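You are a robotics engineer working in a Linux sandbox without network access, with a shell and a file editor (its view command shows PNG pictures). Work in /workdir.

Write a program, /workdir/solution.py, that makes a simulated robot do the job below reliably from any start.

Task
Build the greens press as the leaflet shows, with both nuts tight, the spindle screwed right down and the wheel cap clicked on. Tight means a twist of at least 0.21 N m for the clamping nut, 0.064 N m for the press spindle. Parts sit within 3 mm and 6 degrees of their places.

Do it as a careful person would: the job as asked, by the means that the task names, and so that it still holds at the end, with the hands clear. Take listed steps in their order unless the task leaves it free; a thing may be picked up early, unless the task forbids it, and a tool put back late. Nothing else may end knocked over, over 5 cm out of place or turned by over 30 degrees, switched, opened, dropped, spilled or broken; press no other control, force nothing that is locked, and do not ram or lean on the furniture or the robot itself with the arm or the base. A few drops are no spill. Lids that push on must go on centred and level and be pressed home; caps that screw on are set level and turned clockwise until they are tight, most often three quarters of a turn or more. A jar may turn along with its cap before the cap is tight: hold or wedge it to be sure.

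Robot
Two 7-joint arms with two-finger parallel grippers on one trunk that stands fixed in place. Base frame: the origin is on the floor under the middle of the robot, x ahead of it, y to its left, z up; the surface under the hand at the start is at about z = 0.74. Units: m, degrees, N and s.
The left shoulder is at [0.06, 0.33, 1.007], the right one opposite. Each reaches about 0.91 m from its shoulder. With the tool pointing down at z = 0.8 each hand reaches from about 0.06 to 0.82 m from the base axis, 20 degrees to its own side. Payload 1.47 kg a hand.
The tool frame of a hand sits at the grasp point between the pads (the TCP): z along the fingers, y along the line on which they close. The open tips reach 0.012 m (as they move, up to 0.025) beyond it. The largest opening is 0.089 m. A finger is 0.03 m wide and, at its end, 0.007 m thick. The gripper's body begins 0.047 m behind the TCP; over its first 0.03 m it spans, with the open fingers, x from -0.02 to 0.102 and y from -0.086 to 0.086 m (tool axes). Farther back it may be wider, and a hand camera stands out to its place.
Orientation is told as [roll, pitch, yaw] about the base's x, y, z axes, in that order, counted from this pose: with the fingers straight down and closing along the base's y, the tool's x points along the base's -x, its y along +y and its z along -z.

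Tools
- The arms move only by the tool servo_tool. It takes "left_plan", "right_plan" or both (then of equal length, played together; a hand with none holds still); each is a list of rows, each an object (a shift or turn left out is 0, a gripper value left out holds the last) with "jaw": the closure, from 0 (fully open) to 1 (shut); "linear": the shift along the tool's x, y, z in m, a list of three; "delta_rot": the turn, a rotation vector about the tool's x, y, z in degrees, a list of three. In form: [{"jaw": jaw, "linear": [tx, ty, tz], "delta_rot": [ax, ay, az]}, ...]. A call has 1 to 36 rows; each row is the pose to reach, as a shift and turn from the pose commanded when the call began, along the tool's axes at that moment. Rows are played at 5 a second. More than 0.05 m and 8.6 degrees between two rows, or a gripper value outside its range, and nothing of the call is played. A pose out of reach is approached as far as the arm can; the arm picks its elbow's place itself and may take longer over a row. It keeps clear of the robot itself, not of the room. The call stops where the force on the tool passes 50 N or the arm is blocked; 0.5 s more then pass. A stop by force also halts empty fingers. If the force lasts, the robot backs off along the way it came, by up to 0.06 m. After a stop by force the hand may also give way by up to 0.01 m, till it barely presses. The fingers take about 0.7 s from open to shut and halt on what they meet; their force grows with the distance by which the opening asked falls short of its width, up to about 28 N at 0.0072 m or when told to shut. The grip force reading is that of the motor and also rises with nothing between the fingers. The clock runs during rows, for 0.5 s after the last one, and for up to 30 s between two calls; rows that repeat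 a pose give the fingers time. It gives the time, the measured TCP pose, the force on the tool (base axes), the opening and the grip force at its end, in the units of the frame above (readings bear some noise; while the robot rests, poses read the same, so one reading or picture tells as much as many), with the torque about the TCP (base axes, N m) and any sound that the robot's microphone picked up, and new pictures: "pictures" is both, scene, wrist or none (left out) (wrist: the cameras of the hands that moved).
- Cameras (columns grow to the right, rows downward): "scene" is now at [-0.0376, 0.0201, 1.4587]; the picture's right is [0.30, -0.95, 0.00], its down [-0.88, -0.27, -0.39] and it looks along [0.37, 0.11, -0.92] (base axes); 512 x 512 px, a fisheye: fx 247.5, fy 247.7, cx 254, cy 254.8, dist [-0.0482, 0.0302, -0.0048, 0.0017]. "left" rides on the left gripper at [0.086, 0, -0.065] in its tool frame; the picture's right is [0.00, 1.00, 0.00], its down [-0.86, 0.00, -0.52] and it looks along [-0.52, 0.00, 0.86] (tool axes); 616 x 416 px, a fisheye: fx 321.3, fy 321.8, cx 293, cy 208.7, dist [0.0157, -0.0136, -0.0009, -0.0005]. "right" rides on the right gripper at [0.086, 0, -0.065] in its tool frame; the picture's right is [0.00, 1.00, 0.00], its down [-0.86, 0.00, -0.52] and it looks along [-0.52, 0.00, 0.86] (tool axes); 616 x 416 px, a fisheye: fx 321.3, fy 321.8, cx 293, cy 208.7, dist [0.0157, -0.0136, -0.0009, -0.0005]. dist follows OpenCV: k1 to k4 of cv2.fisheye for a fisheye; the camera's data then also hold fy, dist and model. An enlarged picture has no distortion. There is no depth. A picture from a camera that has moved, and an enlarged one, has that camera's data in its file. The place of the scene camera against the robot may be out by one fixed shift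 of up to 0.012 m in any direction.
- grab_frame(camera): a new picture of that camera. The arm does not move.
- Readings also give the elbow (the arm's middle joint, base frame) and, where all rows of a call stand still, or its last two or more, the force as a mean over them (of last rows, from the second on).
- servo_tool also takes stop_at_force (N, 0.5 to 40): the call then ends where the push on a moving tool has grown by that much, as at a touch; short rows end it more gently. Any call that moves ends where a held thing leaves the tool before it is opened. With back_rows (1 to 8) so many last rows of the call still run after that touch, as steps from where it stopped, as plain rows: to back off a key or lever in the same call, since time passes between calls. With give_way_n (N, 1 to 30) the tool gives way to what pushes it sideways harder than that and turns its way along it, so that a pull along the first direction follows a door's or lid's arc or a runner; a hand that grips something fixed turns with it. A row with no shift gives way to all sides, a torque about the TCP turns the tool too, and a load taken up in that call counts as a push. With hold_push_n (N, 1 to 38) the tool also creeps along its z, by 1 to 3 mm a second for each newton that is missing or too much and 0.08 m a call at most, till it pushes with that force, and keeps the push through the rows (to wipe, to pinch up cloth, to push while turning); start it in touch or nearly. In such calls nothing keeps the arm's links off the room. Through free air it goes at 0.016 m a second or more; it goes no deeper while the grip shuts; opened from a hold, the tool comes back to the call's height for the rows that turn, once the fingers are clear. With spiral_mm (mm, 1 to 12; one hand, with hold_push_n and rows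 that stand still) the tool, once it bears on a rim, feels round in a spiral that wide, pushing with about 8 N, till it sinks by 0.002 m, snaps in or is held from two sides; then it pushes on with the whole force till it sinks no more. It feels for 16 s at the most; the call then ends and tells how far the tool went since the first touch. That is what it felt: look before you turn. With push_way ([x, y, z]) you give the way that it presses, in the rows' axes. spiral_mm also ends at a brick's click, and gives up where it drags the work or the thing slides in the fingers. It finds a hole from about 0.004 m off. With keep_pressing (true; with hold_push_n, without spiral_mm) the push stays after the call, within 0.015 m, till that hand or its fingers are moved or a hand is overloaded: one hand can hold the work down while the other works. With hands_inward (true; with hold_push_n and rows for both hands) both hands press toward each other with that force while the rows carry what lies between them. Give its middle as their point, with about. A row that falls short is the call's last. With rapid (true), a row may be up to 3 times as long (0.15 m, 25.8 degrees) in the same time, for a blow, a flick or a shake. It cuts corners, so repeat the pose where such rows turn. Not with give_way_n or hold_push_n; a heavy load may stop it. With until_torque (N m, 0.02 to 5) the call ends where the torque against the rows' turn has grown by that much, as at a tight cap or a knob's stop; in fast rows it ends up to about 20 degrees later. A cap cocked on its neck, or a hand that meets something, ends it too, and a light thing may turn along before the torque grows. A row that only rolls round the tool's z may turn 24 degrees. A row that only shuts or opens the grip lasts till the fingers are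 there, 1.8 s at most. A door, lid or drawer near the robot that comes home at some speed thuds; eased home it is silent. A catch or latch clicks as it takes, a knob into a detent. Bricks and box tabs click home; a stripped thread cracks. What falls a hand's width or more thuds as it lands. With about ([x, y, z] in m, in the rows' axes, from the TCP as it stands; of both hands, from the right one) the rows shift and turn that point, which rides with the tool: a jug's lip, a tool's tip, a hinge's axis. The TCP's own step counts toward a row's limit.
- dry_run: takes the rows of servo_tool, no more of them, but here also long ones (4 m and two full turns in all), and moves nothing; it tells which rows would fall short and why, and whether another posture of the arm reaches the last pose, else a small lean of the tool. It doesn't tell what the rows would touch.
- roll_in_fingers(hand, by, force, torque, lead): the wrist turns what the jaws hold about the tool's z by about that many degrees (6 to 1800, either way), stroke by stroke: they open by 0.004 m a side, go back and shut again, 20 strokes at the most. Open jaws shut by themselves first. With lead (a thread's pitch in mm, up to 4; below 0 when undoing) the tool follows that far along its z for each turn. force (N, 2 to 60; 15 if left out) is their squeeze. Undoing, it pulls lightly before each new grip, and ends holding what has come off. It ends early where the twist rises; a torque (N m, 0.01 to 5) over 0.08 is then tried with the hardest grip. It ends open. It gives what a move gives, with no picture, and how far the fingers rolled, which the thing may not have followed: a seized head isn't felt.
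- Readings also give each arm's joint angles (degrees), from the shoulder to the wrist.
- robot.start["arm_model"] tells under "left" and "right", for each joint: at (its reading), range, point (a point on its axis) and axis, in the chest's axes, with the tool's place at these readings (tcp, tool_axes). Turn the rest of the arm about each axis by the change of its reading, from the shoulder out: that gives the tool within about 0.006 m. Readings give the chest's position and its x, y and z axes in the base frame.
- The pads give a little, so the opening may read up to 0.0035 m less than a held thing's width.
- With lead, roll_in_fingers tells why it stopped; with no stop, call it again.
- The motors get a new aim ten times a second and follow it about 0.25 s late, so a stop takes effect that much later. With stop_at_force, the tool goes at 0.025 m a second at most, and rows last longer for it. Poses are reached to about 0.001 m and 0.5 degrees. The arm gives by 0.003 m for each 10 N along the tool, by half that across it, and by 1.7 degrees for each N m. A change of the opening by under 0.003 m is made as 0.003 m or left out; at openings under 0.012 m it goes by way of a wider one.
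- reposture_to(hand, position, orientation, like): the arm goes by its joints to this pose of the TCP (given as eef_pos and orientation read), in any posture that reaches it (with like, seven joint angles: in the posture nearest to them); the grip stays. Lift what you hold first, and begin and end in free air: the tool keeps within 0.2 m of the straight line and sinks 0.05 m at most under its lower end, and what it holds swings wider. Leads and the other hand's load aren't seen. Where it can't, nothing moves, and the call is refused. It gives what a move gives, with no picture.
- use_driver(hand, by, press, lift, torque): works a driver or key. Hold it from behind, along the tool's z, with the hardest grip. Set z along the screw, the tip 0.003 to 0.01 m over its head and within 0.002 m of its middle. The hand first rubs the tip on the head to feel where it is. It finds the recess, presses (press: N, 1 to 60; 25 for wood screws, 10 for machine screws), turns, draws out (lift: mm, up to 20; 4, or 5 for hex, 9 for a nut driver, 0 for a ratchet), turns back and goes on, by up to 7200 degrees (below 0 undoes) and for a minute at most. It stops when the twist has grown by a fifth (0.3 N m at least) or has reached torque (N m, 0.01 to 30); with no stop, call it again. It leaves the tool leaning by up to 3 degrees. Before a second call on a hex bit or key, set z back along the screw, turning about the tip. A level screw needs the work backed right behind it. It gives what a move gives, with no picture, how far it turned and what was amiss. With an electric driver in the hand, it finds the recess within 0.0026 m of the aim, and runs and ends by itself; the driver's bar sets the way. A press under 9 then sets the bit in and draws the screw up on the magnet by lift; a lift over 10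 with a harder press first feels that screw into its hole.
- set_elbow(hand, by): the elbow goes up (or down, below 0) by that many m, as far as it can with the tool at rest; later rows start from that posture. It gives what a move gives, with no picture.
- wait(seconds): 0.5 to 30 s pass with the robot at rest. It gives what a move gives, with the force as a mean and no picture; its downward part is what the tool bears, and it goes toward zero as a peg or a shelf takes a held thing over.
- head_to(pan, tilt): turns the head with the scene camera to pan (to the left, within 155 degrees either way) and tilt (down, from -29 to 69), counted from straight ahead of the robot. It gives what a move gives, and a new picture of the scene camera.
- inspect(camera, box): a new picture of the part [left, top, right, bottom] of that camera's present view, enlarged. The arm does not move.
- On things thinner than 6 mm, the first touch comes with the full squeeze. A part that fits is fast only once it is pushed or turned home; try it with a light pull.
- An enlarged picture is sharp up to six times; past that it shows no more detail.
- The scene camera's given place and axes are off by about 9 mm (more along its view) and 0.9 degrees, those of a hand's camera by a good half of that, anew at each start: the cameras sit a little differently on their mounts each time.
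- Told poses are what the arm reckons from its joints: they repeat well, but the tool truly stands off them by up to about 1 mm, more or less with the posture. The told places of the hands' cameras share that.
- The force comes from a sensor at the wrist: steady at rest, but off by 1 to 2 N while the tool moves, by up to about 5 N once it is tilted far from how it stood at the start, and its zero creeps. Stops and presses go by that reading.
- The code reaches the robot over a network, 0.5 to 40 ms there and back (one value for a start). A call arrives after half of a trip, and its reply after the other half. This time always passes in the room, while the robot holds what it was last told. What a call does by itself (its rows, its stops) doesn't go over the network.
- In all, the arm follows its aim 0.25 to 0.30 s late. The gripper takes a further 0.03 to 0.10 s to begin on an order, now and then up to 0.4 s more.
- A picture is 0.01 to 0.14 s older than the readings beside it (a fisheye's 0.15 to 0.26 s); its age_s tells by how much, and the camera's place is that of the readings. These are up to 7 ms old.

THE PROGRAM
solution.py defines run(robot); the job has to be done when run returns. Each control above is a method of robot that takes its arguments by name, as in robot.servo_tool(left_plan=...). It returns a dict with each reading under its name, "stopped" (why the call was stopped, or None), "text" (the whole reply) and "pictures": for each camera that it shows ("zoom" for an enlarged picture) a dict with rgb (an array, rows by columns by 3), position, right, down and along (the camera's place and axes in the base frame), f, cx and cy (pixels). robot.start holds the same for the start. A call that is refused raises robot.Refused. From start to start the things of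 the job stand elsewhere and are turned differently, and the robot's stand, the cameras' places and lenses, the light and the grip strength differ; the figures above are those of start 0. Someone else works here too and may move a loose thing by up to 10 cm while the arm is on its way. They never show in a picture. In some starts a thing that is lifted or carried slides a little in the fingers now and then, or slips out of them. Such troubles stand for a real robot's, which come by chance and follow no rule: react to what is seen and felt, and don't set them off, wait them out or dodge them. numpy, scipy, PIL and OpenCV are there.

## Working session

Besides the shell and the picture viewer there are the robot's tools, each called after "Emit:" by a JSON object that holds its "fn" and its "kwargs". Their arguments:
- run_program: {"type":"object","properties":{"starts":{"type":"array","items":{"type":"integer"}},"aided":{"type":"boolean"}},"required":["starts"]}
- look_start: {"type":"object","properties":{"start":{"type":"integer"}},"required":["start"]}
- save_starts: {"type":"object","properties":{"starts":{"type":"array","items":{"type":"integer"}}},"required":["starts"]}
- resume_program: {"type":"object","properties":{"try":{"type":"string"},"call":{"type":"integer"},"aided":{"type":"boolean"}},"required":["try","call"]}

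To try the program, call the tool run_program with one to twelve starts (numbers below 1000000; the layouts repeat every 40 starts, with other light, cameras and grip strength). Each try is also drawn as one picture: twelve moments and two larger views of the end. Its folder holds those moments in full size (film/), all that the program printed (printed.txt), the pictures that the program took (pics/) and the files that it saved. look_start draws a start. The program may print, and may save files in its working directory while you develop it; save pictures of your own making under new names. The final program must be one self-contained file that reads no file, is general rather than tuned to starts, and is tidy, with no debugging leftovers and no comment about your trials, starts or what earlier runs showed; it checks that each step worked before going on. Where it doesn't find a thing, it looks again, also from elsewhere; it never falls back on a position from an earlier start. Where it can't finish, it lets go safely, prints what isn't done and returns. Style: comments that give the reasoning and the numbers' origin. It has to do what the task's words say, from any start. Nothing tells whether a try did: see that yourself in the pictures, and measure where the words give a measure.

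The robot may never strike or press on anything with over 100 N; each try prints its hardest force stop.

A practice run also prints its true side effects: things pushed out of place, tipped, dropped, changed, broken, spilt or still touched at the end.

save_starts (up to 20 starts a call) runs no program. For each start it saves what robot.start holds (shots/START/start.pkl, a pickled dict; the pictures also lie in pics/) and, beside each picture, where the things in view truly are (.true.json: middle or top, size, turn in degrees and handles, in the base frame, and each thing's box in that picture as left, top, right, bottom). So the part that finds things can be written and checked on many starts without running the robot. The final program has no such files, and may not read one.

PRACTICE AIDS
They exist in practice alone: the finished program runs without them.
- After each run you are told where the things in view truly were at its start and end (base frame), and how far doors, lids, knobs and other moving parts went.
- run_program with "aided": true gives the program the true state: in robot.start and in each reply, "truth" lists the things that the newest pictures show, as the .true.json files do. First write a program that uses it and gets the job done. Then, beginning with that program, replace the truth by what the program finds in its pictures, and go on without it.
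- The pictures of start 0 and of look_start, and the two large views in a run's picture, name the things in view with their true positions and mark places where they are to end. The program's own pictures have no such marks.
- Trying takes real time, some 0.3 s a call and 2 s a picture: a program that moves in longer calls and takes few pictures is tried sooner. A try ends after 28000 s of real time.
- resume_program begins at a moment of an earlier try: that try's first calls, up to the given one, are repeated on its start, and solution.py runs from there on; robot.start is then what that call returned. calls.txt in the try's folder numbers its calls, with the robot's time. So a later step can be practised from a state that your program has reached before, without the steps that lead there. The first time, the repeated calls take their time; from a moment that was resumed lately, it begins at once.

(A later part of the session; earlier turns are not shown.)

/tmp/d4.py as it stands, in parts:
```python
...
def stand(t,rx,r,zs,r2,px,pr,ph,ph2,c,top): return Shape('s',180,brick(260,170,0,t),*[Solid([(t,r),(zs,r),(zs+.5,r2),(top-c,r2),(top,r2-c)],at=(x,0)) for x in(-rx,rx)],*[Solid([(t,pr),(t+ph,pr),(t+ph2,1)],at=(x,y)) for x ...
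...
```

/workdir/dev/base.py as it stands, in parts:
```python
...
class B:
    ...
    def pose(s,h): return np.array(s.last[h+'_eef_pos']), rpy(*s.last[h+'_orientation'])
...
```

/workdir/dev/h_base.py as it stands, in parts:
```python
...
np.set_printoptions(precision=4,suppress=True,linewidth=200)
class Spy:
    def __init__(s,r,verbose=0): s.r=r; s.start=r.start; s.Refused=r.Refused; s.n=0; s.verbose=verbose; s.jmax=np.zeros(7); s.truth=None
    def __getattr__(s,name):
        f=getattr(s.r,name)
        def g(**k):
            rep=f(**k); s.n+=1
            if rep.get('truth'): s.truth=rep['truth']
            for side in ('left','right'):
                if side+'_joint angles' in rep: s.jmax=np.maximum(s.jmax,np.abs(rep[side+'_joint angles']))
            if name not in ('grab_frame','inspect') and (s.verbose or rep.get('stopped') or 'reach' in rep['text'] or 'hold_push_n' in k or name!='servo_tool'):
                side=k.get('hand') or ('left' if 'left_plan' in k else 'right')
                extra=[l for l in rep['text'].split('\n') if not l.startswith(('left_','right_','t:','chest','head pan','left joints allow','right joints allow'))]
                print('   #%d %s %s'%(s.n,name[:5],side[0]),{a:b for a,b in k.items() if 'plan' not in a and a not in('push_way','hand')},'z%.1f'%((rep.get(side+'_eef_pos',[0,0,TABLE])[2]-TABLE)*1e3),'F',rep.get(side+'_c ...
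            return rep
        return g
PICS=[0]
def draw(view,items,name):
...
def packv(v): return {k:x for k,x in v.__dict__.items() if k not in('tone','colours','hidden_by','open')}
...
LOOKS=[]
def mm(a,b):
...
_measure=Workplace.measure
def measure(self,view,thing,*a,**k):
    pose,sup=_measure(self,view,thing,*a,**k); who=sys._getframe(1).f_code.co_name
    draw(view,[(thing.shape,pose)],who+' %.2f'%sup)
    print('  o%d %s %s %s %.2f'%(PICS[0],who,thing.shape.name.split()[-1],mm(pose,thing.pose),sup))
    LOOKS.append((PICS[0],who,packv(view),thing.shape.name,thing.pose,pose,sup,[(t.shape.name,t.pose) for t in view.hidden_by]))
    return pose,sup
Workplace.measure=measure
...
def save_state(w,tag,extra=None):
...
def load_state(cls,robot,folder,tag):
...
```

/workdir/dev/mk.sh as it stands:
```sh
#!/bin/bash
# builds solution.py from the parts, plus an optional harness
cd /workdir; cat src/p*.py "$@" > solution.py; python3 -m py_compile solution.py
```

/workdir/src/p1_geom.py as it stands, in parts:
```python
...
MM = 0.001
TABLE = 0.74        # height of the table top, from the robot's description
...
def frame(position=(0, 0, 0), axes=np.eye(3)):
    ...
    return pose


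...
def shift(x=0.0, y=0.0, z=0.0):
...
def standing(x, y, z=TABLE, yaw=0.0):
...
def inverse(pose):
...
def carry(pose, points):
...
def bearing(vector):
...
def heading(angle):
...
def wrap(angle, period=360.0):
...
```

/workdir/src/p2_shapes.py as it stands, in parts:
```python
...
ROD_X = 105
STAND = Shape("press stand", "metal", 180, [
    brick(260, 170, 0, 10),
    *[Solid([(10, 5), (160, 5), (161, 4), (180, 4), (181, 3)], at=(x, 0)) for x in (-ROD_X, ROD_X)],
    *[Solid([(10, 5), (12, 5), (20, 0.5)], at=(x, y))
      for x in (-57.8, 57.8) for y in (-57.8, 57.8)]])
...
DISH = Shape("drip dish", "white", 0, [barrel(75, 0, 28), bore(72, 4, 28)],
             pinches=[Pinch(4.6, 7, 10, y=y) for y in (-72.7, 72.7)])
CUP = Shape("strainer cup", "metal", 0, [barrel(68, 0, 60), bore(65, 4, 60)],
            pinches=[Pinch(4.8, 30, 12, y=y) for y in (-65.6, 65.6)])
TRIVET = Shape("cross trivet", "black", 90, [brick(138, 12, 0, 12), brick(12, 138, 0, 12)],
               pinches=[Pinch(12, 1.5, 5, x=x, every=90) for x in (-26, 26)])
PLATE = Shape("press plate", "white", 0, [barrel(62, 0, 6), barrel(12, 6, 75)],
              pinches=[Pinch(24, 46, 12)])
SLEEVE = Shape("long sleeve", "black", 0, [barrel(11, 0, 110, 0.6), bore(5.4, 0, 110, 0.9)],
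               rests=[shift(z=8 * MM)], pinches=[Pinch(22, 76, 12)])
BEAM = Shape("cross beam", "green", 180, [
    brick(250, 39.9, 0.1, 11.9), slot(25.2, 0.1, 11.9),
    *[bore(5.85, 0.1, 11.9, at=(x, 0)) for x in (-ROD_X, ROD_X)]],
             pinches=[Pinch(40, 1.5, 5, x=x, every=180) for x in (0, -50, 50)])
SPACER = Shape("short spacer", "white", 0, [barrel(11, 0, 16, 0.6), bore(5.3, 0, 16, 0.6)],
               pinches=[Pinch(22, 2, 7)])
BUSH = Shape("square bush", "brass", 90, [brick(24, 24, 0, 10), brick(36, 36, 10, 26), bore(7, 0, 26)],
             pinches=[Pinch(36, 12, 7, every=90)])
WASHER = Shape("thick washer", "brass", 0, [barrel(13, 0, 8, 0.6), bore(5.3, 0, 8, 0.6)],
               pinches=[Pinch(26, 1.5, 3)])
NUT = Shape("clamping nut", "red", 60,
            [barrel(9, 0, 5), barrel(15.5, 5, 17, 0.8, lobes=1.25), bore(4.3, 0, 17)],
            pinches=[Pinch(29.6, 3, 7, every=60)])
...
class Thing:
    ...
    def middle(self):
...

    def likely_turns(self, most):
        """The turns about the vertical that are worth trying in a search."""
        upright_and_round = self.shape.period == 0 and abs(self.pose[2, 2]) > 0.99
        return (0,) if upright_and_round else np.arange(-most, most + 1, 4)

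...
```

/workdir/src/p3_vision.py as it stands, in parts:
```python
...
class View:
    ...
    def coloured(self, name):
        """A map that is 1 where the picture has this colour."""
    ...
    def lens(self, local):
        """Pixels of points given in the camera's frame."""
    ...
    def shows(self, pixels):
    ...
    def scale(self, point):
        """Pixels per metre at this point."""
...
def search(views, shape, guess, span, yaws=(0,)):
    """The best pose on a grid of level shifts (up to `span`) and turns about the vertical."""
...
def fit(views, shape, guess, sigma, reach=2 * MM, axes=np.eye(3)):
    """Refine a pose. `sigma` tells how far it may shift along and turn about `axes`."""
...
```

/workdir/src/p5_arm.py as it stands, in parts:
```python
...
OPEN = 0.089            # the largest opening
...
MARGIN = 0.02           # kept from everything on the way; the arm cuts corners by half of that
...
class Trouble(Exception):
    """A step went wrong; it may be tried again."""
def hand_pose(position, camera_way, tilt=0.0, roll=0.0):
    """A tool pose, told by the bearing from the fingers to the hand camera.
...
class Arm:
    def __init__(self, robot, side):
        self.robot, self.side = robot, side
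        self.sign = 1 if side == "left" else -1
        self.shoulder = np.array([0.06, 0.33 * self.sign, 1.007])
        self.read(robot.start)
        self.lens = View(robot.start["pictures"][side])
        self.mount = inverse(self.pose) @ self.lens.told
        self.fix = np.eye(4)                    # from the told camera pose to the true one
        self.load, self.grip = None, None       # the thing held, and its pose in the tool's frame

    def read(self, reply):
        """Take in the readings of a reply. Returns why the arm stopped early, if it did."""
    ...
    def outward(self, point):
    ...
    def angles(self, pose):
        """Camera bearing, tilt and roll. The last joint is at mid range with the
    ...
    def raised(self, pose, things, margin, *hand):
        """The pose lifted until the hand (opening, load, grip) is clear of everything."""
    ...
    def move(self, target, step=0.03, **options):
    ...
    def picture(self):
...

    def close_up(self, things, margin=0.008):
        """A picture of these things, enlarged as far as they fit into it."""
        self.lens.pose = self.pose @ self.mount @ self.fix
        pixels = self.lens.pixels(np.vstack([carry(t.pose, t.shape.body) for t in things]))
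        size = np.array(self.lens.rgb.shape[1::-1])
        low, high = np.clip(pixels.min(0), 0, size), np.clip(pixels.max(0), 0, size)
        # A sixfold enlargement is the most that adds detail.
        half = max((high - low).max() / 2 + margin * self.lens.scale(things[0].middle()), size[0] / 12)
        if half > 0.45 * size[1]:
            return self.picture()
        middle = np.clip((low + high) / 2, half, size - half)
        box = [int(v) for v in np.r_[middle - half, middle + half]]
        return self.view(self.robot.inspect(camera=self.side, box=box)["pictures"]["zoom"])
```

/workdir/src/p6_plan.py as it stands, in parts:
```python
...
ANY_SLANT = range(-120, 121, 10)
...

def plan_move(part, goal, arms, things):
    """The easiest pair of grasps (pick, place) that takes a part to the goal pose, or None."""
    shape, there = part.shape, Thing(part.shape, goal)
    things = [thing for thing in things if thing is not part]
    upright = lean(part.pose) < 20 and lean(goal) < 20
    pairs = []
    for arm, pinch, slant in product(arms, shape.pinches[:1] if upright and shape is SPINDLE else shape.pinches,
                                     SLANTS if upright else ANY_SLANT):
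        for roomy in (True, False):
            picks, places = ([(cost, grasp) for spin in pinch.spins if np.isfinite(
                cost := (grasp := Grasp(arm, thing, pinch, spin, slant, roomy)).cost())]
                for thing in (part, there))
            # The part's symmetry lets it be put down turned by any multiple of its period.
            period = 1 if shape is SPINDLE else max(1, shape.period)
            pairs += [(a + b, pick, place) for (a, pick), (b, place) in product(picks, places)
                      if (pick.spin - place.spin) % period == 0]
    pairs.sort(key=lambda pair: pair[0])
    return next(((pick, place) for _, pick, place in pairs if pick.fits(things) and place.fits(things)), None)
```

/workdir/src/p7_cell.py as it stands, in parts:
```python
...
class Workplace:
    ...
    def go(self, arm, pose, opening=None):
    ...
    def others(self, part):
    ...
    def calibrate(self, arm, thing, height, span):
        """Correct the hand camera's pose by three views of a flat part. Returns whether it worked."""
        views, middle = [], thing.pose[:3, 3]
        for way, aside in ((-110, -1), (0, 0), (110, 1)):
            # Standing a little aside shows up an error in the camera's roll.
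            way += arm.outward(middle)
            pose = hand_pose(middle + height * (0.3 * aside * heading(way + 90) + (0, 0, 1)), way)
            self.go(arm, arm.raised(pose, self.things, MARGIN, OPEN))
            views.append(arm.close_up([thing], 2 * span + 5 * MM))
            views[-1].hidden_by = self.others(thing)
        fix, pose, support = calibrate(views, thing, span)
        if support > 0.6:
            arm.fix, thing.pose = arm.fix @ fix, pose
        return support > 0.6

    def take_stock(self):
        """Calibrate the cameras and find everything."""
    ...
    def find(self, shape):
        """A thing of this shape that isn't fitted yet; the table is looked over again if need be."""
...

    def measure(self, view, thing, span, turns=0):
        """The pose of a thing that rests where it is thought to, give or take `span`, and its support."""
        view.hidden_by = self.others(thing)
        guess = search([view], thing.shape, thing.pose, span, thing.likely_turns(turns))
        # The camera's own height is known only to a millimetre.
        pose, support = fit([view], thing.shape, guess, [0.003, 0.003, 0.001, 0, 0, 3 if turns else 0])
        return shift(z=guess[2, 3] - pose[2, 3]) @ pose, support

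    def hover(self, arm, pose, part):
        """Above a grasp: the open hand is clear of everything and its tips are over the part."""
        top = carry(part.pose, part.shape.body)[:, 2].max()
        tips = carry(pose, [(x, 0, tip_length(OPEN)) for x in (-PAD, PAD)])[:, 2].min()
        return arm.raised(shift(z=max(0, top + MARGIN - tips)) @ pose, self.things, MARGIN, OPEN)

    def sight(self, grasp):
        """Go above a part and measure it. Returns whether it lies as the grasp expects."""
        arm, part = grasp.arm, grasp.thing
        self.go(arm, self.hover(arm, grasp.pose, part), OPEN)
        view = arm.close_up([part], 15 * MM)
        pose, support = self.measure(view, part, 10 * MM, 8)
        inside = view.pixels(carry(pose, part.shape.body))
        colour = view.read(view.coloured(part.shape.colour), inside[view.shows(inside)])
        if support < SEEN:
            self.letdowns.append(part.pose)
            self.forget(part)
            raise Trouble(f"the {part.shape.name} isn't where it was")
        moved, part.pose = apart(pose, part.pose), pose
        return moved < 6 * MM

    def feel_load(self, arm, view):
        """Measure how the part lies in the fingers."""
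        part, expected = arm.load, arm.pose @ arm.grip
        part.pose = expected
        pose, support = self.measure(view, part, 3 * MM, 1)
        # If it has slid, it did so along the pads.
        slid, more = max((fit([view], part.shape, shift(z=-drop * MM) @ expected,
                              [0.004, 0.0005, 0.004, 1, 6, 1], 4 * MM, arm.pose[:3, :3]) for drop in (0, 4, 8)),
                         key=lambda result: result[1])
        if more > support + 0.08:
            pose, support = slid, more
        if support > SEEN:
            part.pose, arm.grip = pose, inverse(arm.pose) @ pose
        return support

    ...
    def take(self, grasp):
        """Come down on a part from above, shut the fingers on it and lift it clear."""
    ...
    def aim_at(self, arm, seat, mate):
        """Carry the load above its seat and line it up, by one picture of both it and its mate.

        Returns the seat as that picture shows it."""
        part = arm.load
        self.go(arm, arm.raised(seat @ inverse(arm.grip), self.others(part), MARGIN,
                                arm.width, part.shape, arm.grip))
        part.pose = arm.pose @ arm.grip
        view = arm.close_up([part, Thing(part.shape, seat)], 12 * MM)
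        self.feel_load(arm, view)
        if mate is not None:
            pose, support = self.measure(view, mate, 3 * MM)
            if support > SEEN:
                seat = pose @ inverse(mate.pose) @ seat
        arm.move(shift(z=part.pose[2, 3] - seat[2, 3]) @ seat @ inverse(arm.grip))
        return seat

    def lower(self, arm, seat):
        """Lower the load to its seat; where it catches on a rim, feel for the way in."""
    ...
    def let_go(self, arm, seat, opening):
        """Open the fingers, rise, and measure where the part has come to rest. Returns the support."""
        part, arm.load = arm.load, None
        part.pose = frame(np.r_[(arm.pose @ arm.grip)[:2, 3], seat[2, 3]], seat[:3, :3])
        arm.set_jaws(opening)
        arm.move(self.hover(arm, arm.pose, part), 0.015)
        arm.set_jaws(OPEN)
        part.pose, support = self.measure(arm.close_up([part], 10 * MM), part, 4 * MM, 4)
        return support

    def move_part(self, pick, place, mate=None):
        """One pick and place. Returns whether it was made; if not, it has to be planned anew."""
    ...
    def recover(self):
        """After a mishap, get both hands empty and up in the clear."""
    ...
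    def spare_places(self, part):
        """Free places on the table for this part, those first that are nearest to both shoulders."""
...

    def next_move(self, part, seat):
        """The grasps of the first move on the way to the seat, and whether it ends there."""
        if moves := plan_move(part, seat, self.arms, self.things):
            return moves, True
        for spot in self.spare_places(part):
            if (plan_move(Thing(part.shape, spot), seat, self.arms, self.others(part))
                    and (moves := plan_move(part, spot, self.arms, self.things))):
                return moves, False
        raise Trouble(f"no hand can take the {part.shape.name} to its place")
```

View /tmp/v.png

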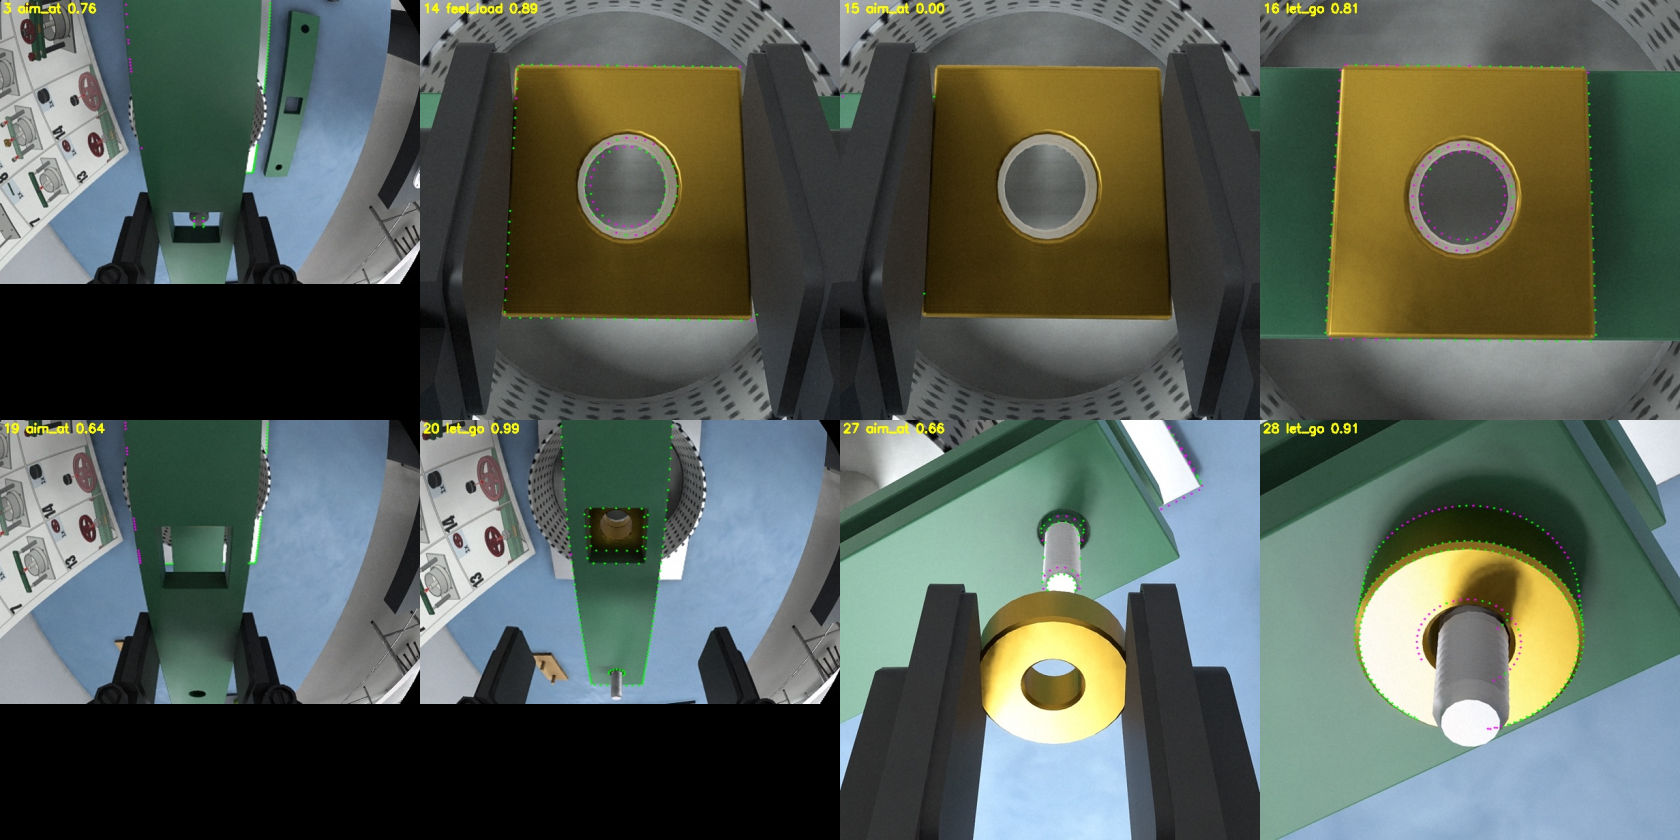

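```bash
cd /workdir && cat > dev/h_t2.py <<'EOF'
def run(robot):
    robot=Spy(robot); t0=time.time()
    try:
        w,ex=load_state(Workplace,robot,'020_start46','w2'); done={k:w.things[i] for k,i in ex.items()}
        S=done['stand']
        seat=done['w2'].pose@standing(0,0,21*MM,0)
        global SLANTS
        SLANTS=(0,)
        part=w.find(NUT); (pick,place),last=w.next_move(part,seat)
        print(pick.arm.side,pick.arm.angles(pick.pose).round(),pick.arm.angles(place.pose).round(),pick.roomy,last)
        arm=pick.arm
        w.sight(pick); w.take(pick)
        if not last:
            s=w.aim_at(arm,place.pose@inverse(pick.hold),None); w.lower(arm,s); w.let_go(arm,s,pick.opening)
            (pick,place),last=w.next_move(part,seat); arm=pick.arm
            print(pick.arm.side,pick.arm.angles(pick.pose).round(),pick.arm.angles(place.pose).round(),pick.roomy,last)
            w.sight(pick); w.take(pick)
        s=w.aim_at(arm,place.pose@inverse(pick.hold),S)
        robot.verbose=1
        arm.move(shift(z=-12*MM)@s@inverse(arm.grip),2*MM,stop_at_force=4)
        print('nut z',((arm.pose@arm.grip)[2,3]-TABLE)*1e3)
        save_state(w,'n1',ex)
        arm.close_up([Thing(NUT,arm.pose@arm.grip)],15*MM)
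        for i in range(3):
            r=robot.roll_in_fingers(hand=arm.side,by=360,force=15,torque=0.3,lead=1.25); arm.read(r); print(r['text'])
            v=arm.close_up([Thing(NUT,s)],15*MM); draw(v,[],'roll')
    except Exception: traceback.print_exc(file=sys.stdout)
    print('jmax',robot.jmax); pickle.dump(LOOKS,open('looks.pkl','wb'))
EOF
dev/mk.sh dev/h_base.py dev/h_t2.py
```

```text
(no output)
```

Emit:
{"fn": "resume_program", "kwargs": {"try": "020_start46", "call": 285}}

```text
start 46: the program ran to its end; ended at 789 s after 29 calls; force stops 0; side effects: gp beam0 is still touched; gp knob1 is still touched; picture: runs/021_start46/film.png
truly, at the start (base frame, m): press stand middle [0.682, 0.154, 0.83], turned -91.0 degrees; drip dish middle [0.682, 0.382, 0.754], turned -91.0 degrees; cross trivet middle [0.624, 0.605, 0.746], turned 138.0 degrees; strainer cup middle [0.483, 0.39, 0.77], turned -92.0 degrees; press plate middle [0.699, -0.075, 0.777], turned -89.0 degrees; long sleeve middle [0.831, 0.548, 0.803], turned -81.0 degrees; cross beam middle [0.434, 0.162, 0.746], turned -91.0 degrees; short spacer middle [0.63, -0.285, 0.748], turned 53.0 degrees; thick washer middle [0.49, -0.206, 0.744], turned -123.0 degrees; long sleeve middle [0.84, 0.493, 0.803], turned -81.0 degrees; cross beam middle [0.553, 0.17, 0.746], turned -92.0 degrees; short spacer middle [0.434, -0.296, 0.748], turned -59.0 degrees; thick washer middle [0.427, -0.227, 0.744], turned 102.0 degrees; square bush middle [0.805, -0.297, 0.753], turned 21.0 degrees; hand wheel middle [0.553, -0.101, 0.749], turned -94.0 degrees; clamping nut middle [0.566, -0.204, 0.748], turned 94.0 degrees
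truly, at the end (base frame, m): press stand middle [0.674, 0.127, 0.83], turned -88.0 degrees; drip dish middle [0.675, 0.128, 0.764], turned 163.0 degrees; strainer cup middle [0.677, 0.133, 0.796], turned -178.0 degrees; press plate middle [0.675, 0.131, 0.807], turned -70.0 degrees; long sleeve middle [0.677, 0.022, 0.805], turned -139.0 degrees; cross beam middle [0.415, 0.162, 0.746], turned -81.0 degrees; short spacer middle [0.496, 0.336, 0.75], turned 73.0 degrees; thick washer middle [0.49, -0.206, 0.744], turned -123.0 degrees; long sleeve middle [0.67, 0.231, 0.805], turned -119.0 degrees; cross beam middle [0.553, 0.17, 0.746], turned -92.0 degrees; short spacer middle [0.434, -0.296, 0.748], turned -59.0 degrees; thick washer middle [0.427, -0.227, 0.744], turned 102.0 degrees; square bush middle [0.667, 0.095, 0.789], turned -70.0 degrees; hand wheel middle [0.553, -0.101, 0.749], turned -94.0 degrees; clamping nut middle [0.566, -0.204, 0.748], turned 94.0 degrees; clamping nut middle [0.469, 0.085, 0.758], turned 31.0 degrees
right [-17.  -0.  -0.] [60. -0. -0.] True False
   #287 set_e l {'by': 0.2} z358.0 F [-0.5, 0.2, -1.4] w 0.0883 left SHORT: row 1 [-14.1, -26.3, -19.0, 118.9, -8.2, 86.4, 9.3]
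  o1 sight nut [-0.7 -2.5 0.0|0.0 0.0 -1.2] 0.96
  o2 feel_load nut [-0.1 0.4 0.0|-0.0 0.0 0.0] 0.85
    load [-1.6 -2.2 -1.6|-1.7 1.1 0.0] 0.9945054945054945 w30.7
   #298 servo r {'stop_at_force': 5} z37.2 F [-0.1, -0.2, 0.2] w 0.0307 stopped in row 6 (right hand): FORCE;  
   #300 servo r {'stop_at_force': 10} z37.1 F [0.2, -0.6, 0.2] w 0.0307 stopped in row 4 (right hand): FORCE;  
   #301 servo r {'hold_push_n': 8, 'spiral_mm': 4} z37.2 F [0.7, 3.8, 6.9] w 0.0307 the right tool went since the first touch: [0.0012, -0.0008, 0.0003] 
   #303 servo r {'stop_at_force': 10} z37.1 F [-0.4, -0.3, -0.4] w 0.0307 stopped in row 3 (right hand): FORCE;  
   #304 servo r {'hold_push_n': 8, 'spiral_mm': 4} z37.1 F [1.0, 1.1, 6.2] w 0.0307 the right tool went since the first touch: [-0.0005, 0.0, 0.0001] 
   #306 servo r {'stop_at_force': 10} z37.2 F [-0.3, 0.1, -0.1] w 0.0307 stopped in row 3 (right hand): FORCE;  
   #307 servo r {'hold_push_n': 8, 'spiral_mm': 4} z36.9 F [0.9, 2.1, 7.3] w 0.0307 the right tool went since the first touch: [0.0011, -0.0016, -0.0001] 
   #309 servo r {'stop_at_force': 10} z36.9 F [-0.2, -0.2, -0.5] w 0.0307 stopped in row 4 (right hand): FORCE;  
   #310 servo r {'hold_push_n': 8, 'spiral_mm': 4} z37.0 F [0.1, -0.1, 7.2] w 0.0307 the right tool went since the first touch: [-0.0041, 0.0029, 0.0001] 
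   #312 servo r {'stop_at_force': 10} z37.2 F [0.0, 0.4, 0.0] w 0.0307 stopped in row 4 (right hand): FORCE;  
   #313 servo r {'hold_push_n': 8, 'spiral_mm': 4} z36.8 F [-1.1, 1.7, 7.1] w 0.0307 the right tool went since the first touch: [-0.0006, 0.0003, 0.0] 
Traceback (most recent call last):
  File "solution.py", line 1363, in run
    s=w.aim_at(arm,place.pose@inverse(pick.hold),None); w.lower(arm,s); w.let_go(arm,s,pick.opening)
                                                        ~~~~~~~^^^^^^^
  File "solution.py", line 1206, in lower
    raise Trouble(f"the {arm.load.shape.name} sticks {(arm.pose[2, 3] - goal[2, 3]) / MM:.0f} mm above its seat")
<run_path>.Trouble: the clamping nut sticks 8 mm above its seat
jmax [ 66.   73.3  44.5 120.8  51.6 121.4  56.8]
```

```bash
cd /workdir && python3 - <<'EOF'
import re
def sub(f,a,b,n=1):
    s=open(f).read(); assert s.count(a)>=1,(f,a); open(f,'w').write(s.replace(a,b) if n==0 else s.replace(a,b,n))
sub('src/p2_shapes.py','''    def likely_turns(self, most):''','''    def points(self):
        return carry(self.pose, self.shape.body)

    def likely_turns(self, most):''')
sub('src/p5_arm.py','''    def close_up(self, things, margin=0.008):
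        """A picture of these things, enlarged as far as they fit into it."""
        self.lens.pose = self.pose @ self.mount @ self.fix
        pixels = self.lens.pixels(np.vstack([carry(t.pose, t.shape.body) for t in things]))
''','''    def close_up(self, points, margin):
        """A picture of these points and a margin round them, enlarged as far as they fit into it."""
        self.lens.pose = self.pose @ self.mount @ self.fix
        pixels = self.lens.pixels(points)
''')
sub('src/p5_arm.py','self.lens.scale(things[0].middle())','self.lens.scale(points.mean(0))')
sub('src/p5_arm.py','''        self.load, self.grip = None, None       # the thing held, and its pose in the tool's frame
''','''        self.load, self.grip = None, None       # the thing held, and its pose in the tool's frame
        self.held_width = 0.0                   # the opening when it was gripped
''')
f='src/p7_cell.py'
sub(f,'arm.close_up([thing], 2 * span + 5 * MM)','arm.close_up(thing.points(), 2 * span + 5 * MM)')
sub(f,'arm.close_up([part], 15 * MM)','arm.close_up(part.points(), 15 * MM)')
sub(f,'arm.close_up([part, Thing(part.shape, seat)], 12 * MM)','arm.close_up(np.vstack([part.points(), carry(seat, part.shape.body)]), 12 * MM)')
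sub(f,'self.measure(arm.close_up([part], 10 * MM), part, 4 * MM, 4)','self.measure([arm.close_up(part.points(), 10 * MM)], part, 4 * MM, 4)')
sub(f,'''    def measure(self, view, thing, span, turns=0):
        """The pose of a thing that rests where it is thought to, give or take `span`, and its support."""
        view.hidden_by = self.others(thing)
        guess = search([view], thing.shape, thing.pose, span, thing.likely_turns(turns))
        # The camera's own height is known only to a millimetre.
        pose, support = fit([view], thing.shape, guess, [0.003, 0.003, 0.001, 0, 0, 3 if turns else 0])
''','''    def measure(self, views, thing, span, turns=0):
        """The pose of a thing that rests where it is thought to, give or take `span`, and its support."""
        for view in views:
            view.hidden_by = self.others(thing)
        guess = search(views, thing.shape, thing.pose, span, thing.likely_turns(turns))
        # The camera's own height is known only to a millimetre.
        pose, support = fit(views, thing.shape, guess, [0.003, 0.003, 0.001, 0, 0, 3 if turns else 0])
''')
sub(f,'self.measure(view, part, 10 * MM, 8)','self.measure([view], part, 10 * MM, 8)')
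sub(f,'self.measure(view, part, 3 * MM, 1)','self.measure([view], part, 3 * MM, 1)')
sub(f,'self.measure(view, mate, 3 * MM)','self.measure([view], mate, 3 * MM)')
sub(f,'''        inside = view.pixels(carry(pose, part.shape.body))
        colour = view.read(view.coloured(part.shape.colour), inside[view.shows(inside)])
''','')
sub(f,'''    def hover(self, arm, pose, part):''','''    def locate_stand(self, arm, stand):
        """Measure the stand from above, with a close-up of each rod."""
        way = arm.outward(stand.pose[:3, 3])
        way += wrap(bearing(stand.pose[:3, 1]) - way, 180)
        pose = hand_pose(carry(stand.pose, (0, 0, 0.25)) - 0.05 * heading(way), way, 20)
        self.go(arm, arm.raised(pose, self.things, MARGIN, OPEN), OPEN)
        views = [arm.picture()]
        stand.pose, support = self.measure(views, stand, 10 * MM, 4)
        views += [arm.close_up(carry(stand.pose, [(x * MM, 0, 0.16), (x * MM, 0, 0.18)]), 10 * MM)
                  for x in (-ROD_X, ROD_X)]
        stand.pose, support = self.measure(views, stand, 2 * MM, 1)
        return support

    def hover(self, arm, pose, part):''')
sub(f,'''    def next_move(self, part, seat):
        """The grasps of the first move on the way to the seat, and whether it ends there."""
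        if moves := plan_move(part, seat, self.arms, self.things):
            return moves, True
        for spot in self.spare_places(part):
            if (plan_move(Thing(part.shape, spot), seat, self.arms, self.others(part))
                    and (moves := plan_move(part, spot, self.arms, self.things))):
                return moves, False
''','''    def next_move(self, part, seat, arm, slants):
        """The grasps of the first move on the way to the seat, and whether it ends there."""
        if moves := plan_move(part, seat, [arm], self.things, slants):
            return moves, True
        for spot in self.spare_places(part):
            if (plan_move(Thing(part.shape, spot), seat, [arm], self.others(part), slants)
                    and (moves := plan_move(part, spot, self.arms, self.things, SLANTS))):
                return moves, False
''')
sub('src/p6_plan.py','def plan_move(part, goal, arms, things):','def plan_move(part, goal, arms, things, slants):')
sub('src/p6_plan.py','SLANTS if upright else ANY_SLANT):','slants if upright else ANY_SLANT):')
# harness
f='dev/h_base.py'
sub(f,'''def measure(self,view,thing,*a,**k):
    pose,sup=_measure(self,view,thing,*a,**k); who=sys._getframe(1).f_code.co_name
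    draw(view,[(thing.shape,pose)],who+' %.2f'%sup)
    print('  o%d %s %s %s %.2f'%(PICS[0],who,thing.shape.name.split()[-1],mm(pose,thing.pose),sup))
    LOOKS.append((PICS[0],who,packv(view),thing.shape.name,thing.pose,pose,sup,[(t.shape.name,t.pose) for t in view.hidden_by]))
''','''def measure(self,views,thing,*a,**k):
    pose,sup=_measure(self,views,thing,*a,**k); who=sys._getframe(1).f_code.co_name
    for view in views:
        draw(view,[(thing.shape,pose)],who+' %.2f'%sup)
        LOOKS.append((PICS[0],who,packv(view),thing.shape.name,thing.pose,pose,sup,[(t.shape.name,t.pose) for t in view.hidden_by]))
    print('  o%d %s %s %s %.2f'%(PICS[0],who,thing.shape.name.split()[-1],mm(pose,thing.pose),sup))
''')
sub(f,'class Spy:','''_print=print
def print(*a,**k):
    with open('log.txt','a') as f: _print(*a,file=f)
def say(*a): _print(*a); print(*a)
class Spy:''')
EOF
cat > dev/h_t1.py <<'EOF'
RESUME=None
def run(robot):
    robot=Spy(robot); t0=time.time()
    try:
        if RESUME: w,ex=load_state(Workplace,robot,*RESUME)
        else: w=Workplace(robot); w.take_stock(); save_state(w,'0'); ex=None
        S=w.find(STAND); done={'stand':S} if not ex else {k:w.things[i] for k,i in ex.items()}
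        L=w.arms[1]
        SE=[('dish',DISH,'stand',0,10,0),('trivet',TRIVET,'dish',0,4,45),('cup',CUP,'dish',0,16,0),('plate',PLATE,'cup',0,4,0),('s1',SLEEVE,'stand',105,10,0),('s2',SLEEVE,'stand',-105,10,0),('beam1',BEAM,'stand',0,120,0),('sp1',SPACER,'stand',105,132,0),('sp2',SPACER,'stand',-105,132,0),('bush',BUSH,'beam1',0,2,0),('beam2',BEAM,'stand',0,148,0),('w1',WASHER,'stand',105,160,0),('w2',WASHER,'stand',-105,160,0)]
        for name,sh,mate,x,z,yaw in SE:
            if name in done: continue
            for _ in range(6):
              try:
                if sh in(DISH,BEAM): w.locate_stand(L,S); print('stand',S.pose[:2,3],bearing(S.pose[:3,0]))
                seat=done[mate].pose@standing(x*MM,0,z*MM,yaw)
                part=w.find(sh); (pick,place),last=w.next_move(part,seat,L,(0,10,20,30,-15,-30))
                print(name,pick.arm.side,pick.arm.angles(pick.pose).round(),pick.arm.angles(place.pose).round(),pick.roomy,last,'t%.0f'%(time.time()-t0))
                if w.move_part(pick,place,done[mate] if last and sh is not BEAM else None) and last: break
              except Trouble as e: say('TROUBLE',e); w.recover()
            else: raise Trouble('gave up')
            part.pose=frame(np.r_[part.pose[:2,3],seat[2,3]],seat[:3,:3]); print('  off',mm(part.pose,seat),part.pose[:2,3])
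            w.loose.remove(part); done[name]=part; save_state(w,name,{k:w.things.index(v) for k,v in done.items()})
    except Exception: say(traceback.format_exc())
    say('jmax',robot.jmax,'calls',robot.n,'t',time.time()-t0); pickle.dump(LOOKS,open('looks.pkl','wb'))
EOF
dev/mk.sh dev/h_base.py dev/h_t1.py; nproc
```

```text
2
```

Emit:
{"fn": "run_program", "kwargs": {"starts": [63,67,73]}}

```text
start 63: the program ran to its end; ended at 592 s after 219 calls; force stops 0; side effects: gp beam1 is still touched; picture: runs/022_start63/film.png
truly, at the start (base frame, m): press stand middle [0.659, 0.086, 0.83], turned -83.0 degrees; drip dish middle [0.672, 0.335, 0.754], turned -87.0 degrees; cross trivet middle [0.538, 0.544, 0.746], turned -142.0 degrees; strainer cup middle [0.483, 0.33, 0.77], turned -89.0 degrees; press plate middle [0.685, -0.135, 0.777], turned -90.0 degrees; long sleeve middle [0.763, 0.529, 0.803], turned -75.0 degrees; cross beam middle [0.435, 0.066, 0.746], turned -85.0 degrees; short spacer middle [0.581, -0.213, 0.748], turned 112.0 degrees; thick washer middle [0.484, -0.275, 0.744], turned -70.0 degrees; long sleeve middle [0.777, 0.475, 0.803], turned -75.0 degrees; cross beam middle [0.508, 0.109, 0.746], turned -89.0 degrees; short spacer middle [0.418, -0.183, 0.748], turned -171.0 degrees; thick washer middle [0.531, -0.258, 0.744], turned -175.0 degrees; square bush middle [0.879, -0.138, 0.753], turned -150.0 degrees; hand wheel middle [0.54, -0.125, 0.749], turned -90.0 degrees; clamping nut middle [0.703, -0.269, 0.748], turned -71.0 degrees
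truly, at the end (base frame, m): press stand middle [0.659, 0.086, 0.83], turned -83.0 degrees; drip dish middle [0.66, 0.085, 0.764], turned -170.0 degrees; strainer cup middle [0.659, 0.084, 0.796], turned -157.0 degrees; press plate middle [0.657, 0.084, 0.807], turned -54.0 degrees; long sleeve middle [0.645, 0.19, 0.805], turned -129.0 degrees; cross beam middle [0.435, 0.066, 0.746], turned -85.0 degrees; short spacer middle [0.581, -0.213, 0.748], turned 112.0 degrees; thick washer middle [0.484, -0.275, 0.744], turned -70.0 degrees; long sleeve middle [0.672, -0.018, 0.805], turned -129.0 degrees; cross beam middle [0.497, 0.293, 0.749], turned -6.0 degrees; short spacer middle [0.418, -0.183, 0.748], turned -171.0 degrees; thick washer middle [0.531, -0.258, 0.744], turned -175.0 degrees; square bush middle [0.879, -0.138, 0.753], turned -150.0 degrees; hand wheel middle [0.54, -0.125, 0.749], turned -90.0 degrees; clamping nut middle [0.703, -0.269, 0.748], turned -71.0 degrees; clamping nut middle [0.619, -0.28, 0.748], turned -76.0 degrees
TROUBLE the cross trivet isn't where it was
TROUBLE the cross beam sticks -3 mm above its seat
Traceback (most recent call last):
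  File "solution.py", line 1388, in run
    if w.move_part(pick,place,done[mate] if last and sh is not BEAM else None) and last: break
       ~~~~~~~~~~~^^^^^^^^^^^^^^^^^^^^^^^^^^^^^^^^^^^^^^^^^^^^^^^^^^^^^^^^^^^^
  File "solution.py", line 1240, in move_part
    self.lower(pick.arm, seat)
    ~~~~~~~~~~^^^^^^^^^^^^^^^^
  File "solution.py", line 1222, in lower
    raise Trouble(f"the {arm.load.shape.name} sticks {(arm.pose[2, 3] - goal[2, 3]) / MM:.0f} mm above its seat")
<run_path>.Trouble: the cross beam sticks -3 mm above its seat

During handling of the above exception, another exception occurred:

Traceback (most recent call last):
  File "solution.py", line 1389, in run
    except Trouble as e: say('TROUBLE',e); w.recover()
                                           ~~~~~~~~~^^
  File "solution.py", line 1250, in recover
    self.put_aside(arm)
    ~~~~~~~~~~~~~~^^^^^
  File "solution.py", line 1267, in put_aside
    self.lower(arm, self.aim_at(arm, seat, None))
    ~~~~~~~~~~^^^^^^^^^^^^^^^^^^^^^^^^^^^^^^^^^^^
  File "solution.py", line 1222, in lower
    raise Trouble(f"the {arm.load.shape.name} sticks {(arm.pose[2, 3] - goal[2, 3]) / MM:.0f} mm above its seat")
<run_path>.Trouble: the cross beam sticks 3 mm above its seat

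jmax [ 82.6  53.4  56.2 142.5  36.2 101.3 141.1] calls 219 t 684.498318195343

start 67: the program ran to its end; ended at 457 s after 220 calls; force stops 0; side effects: none; picture: runs/022_start67/film.png
truly, at the start (base frame, m): press stand middle [0.568, 0.228, 0.83], turned -94.0 degrees; drip dish middle [0.614, 0.487, 0.754], turned -88.0 degrees; cross trivet middle [0.45, 0.683, 0.746], turned -3.0 degrees; strainer cup middle [0.39, 0.5, 0.77], turned -84.0 degrees; press plate middle [0.634, -0.044, 0.777], turned -165.0 degrees; long sleeve middle [0.666, 0.678, 0.803], turned -94.0 degrees; cross beam middle [0.331, 0.227, 0.746], turned -93.0 degrees; short spacer middle [0.506, -0.194, 0.748], turned 147.0 degrees; thick washer middle [0.374, -0.105, 0.744], turned -67.0 degrees; long sleeve middle [0.662, 0.622, 0.803], turned -94.0 degrees; cross beam middle [0.427, 0.262, 0.746], turned -94.0 degrees; short spacer middle [0.347, -0.018, 0.748], turned 86.0 degrees; thick washer middle [0.382, -0.162, 0.744], turned -34.0 degrees; square bush middle [0.784, -0.157, 0.753], turned -52.0 degrees; hand wheel middle [0.44, 0.025, 0.749], turned -90.0 degrees; clamping nut middle [0.468, -0.14, 0.748], turned -71.0 degrees
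truly, at the end (base frame, m): press stand middle [0.568, 0.228, 0.83], turned -94.0 degrees; drip dish middle [0.568, 0.231, 0.764], turned -151.0 degrees; cross trivet middle [0.567, 0.229, 0.76], turned -49.0 degrees; strainer cup middle [0.569, 0.231, 0.796], turned -60.0 degrees; press plate middle [0.568, 0.231, 0.807], turned -146.0 degrees; long sleeve middle [0.575, 0.333, 0.805], turned -174.0 degrees; cross beam middle [0.568, 0.227, 0.866], turned -94.0 degrees; short spacer middle [0.575, 0.332, 0.88], turned -173.0 degrees; thick washer middle [0.374, -0.105, 0.744], turned -67.0 degrees; long sleeve middle [0.56, 0.123, 0.805], turned -130.0 degrees; cross beam middle [0.427, 0.262, 0.746], turned -94.0 degrees; short spacer middle [0.347, -0.018, 0.748], turned 86.0 degrees; thick washer middle [0.382, -0.162, 0.744], turned -34.0 degrees; square bush middle [0.784, -0.157, 0.753], turned -52.0 degrees; hand wheel middle [0.44, 0.025, 0.749], turned -90.0 degrees; clamping nut middle [0.468, -0.14, 0.748], turned -71.0 degrees
TROUBLE no hand can take the short spacer to its place
TROUBLE no hand can take the short spacer to its place
TROUBLE no hand can take the short spacer to its place
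TROUBLE no hand can take the short spacer to its place
TROUBLE no hand can take the short spacer to its place
TROUBLE no hand can take the short spacer to its place
Traceback (most recent call last):
  File "solution.py", line 1390, in run
    else: raise Trouble('gave up')
          ^^^^^^^^^^^^^^^^^^^^^^^^
<run_path>.Trouble: gave up

jmax [110.9  64.5  74.3 165.3  54.1 112.5 134.8] calls 220 t 464.2415945529938

start 73: the program ran to its end; ended at 707 s after 363 calls; force stops 0; side effects: none; picture: runs/022_start73/film.png
truly, at the start (base frame, m): press stand middle [0.575, 0.148, 0.83], turned -95.0 degrees; drip dish middle [0.557, 0.406, 0.754], turned -88.0 degrees; cross trivet middle [0.477, 0.604, 0.746], turned 116.0 degrees; strainer cup middle [0.382, 0.403, 0.77], turned -82.0 degrees; press plate middle [0.611, -0.11, 0.777], turned -4.0 degrees; long sleeve middle [0.647, 0.586, 0.803], turned -107.0 degrees; cross beam middle [0.333, 0.166, 0.746], turned -83.0 degrees; short spacer middle [0.332, -0.049, 0.748], turned -93.0 degrees; thick washer middle [0.402, -0.255, 0.744], turned 22.0 degrees; long sleeve middle [0.631, 0.533, 0.803], turned -107.0 degrees; cross beam middle [0.431, 0.144, 0.746], turned -93.0 degrees; short spacer middle [0.362, -0.119, 0.748], turned -41.0 degrees; thick washer middle [0.337, -0.249, 0.744], turned -25.0 degrees; square bush middle [0.601, -0.228, 0.753], turned -66.0 degrees; hand wheel middle [0.449, -0.062, 0.749], turned -91.0 degrees; clamping nut middle [0.477, -0.199, 0.748], turned 171.0 degrees
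truly, at the end (base frame, m): press stand middle [0.575, 0.148, 0.83], turned -95.0 degrees; drip dish middle [0.573, 0.146, 0.764], turned -155.0 degrees; strainer cup middle [0.572, 0.147, 0.796], turned -176.0 degrees; press plate middle [0.573, 0.147, 0.807], turned 21.0 degrees; long sleeve middle [0.565, 0.043, 0.805], turned -174.0 degrees; cross beam middle [0.574, 0.147, 0.866], turned -95.0 degrees; thick washer middle [0.565, 0.043, 0.905], turned 46.0 degrees; long sleeve middle [0.584, 0.252, 0.805], turned -128.0 degrees; cross beam middle [0.575, 0.147, 0.896], turned -95.0 degrees; short spacer middle [0.565, 0.043, 0.88], turned -19.0 degrees; square bush middle [0.574, 0.147, 0.877], turned -6.0 degrees; hand wheel middle [0.449, -0.062, 0.749], turned -91.0 degrees; clamping nut middle [0.477, -0.199, 0.748], turned 171.0 degrees; clamping nut middle [0.501, -0.257, 0.748], turned 88.0 degrees; press spindle middle [0.611, -0.305, 0.787], turned -79.0 degrees; wheel cap middle [0.315, -0.137, 0.747], turned 102.0 degrees
jmax [175.2  68.8 167.5 159.9  62.9 116.7 149.6] calls 363 t 759.1507751941681
```

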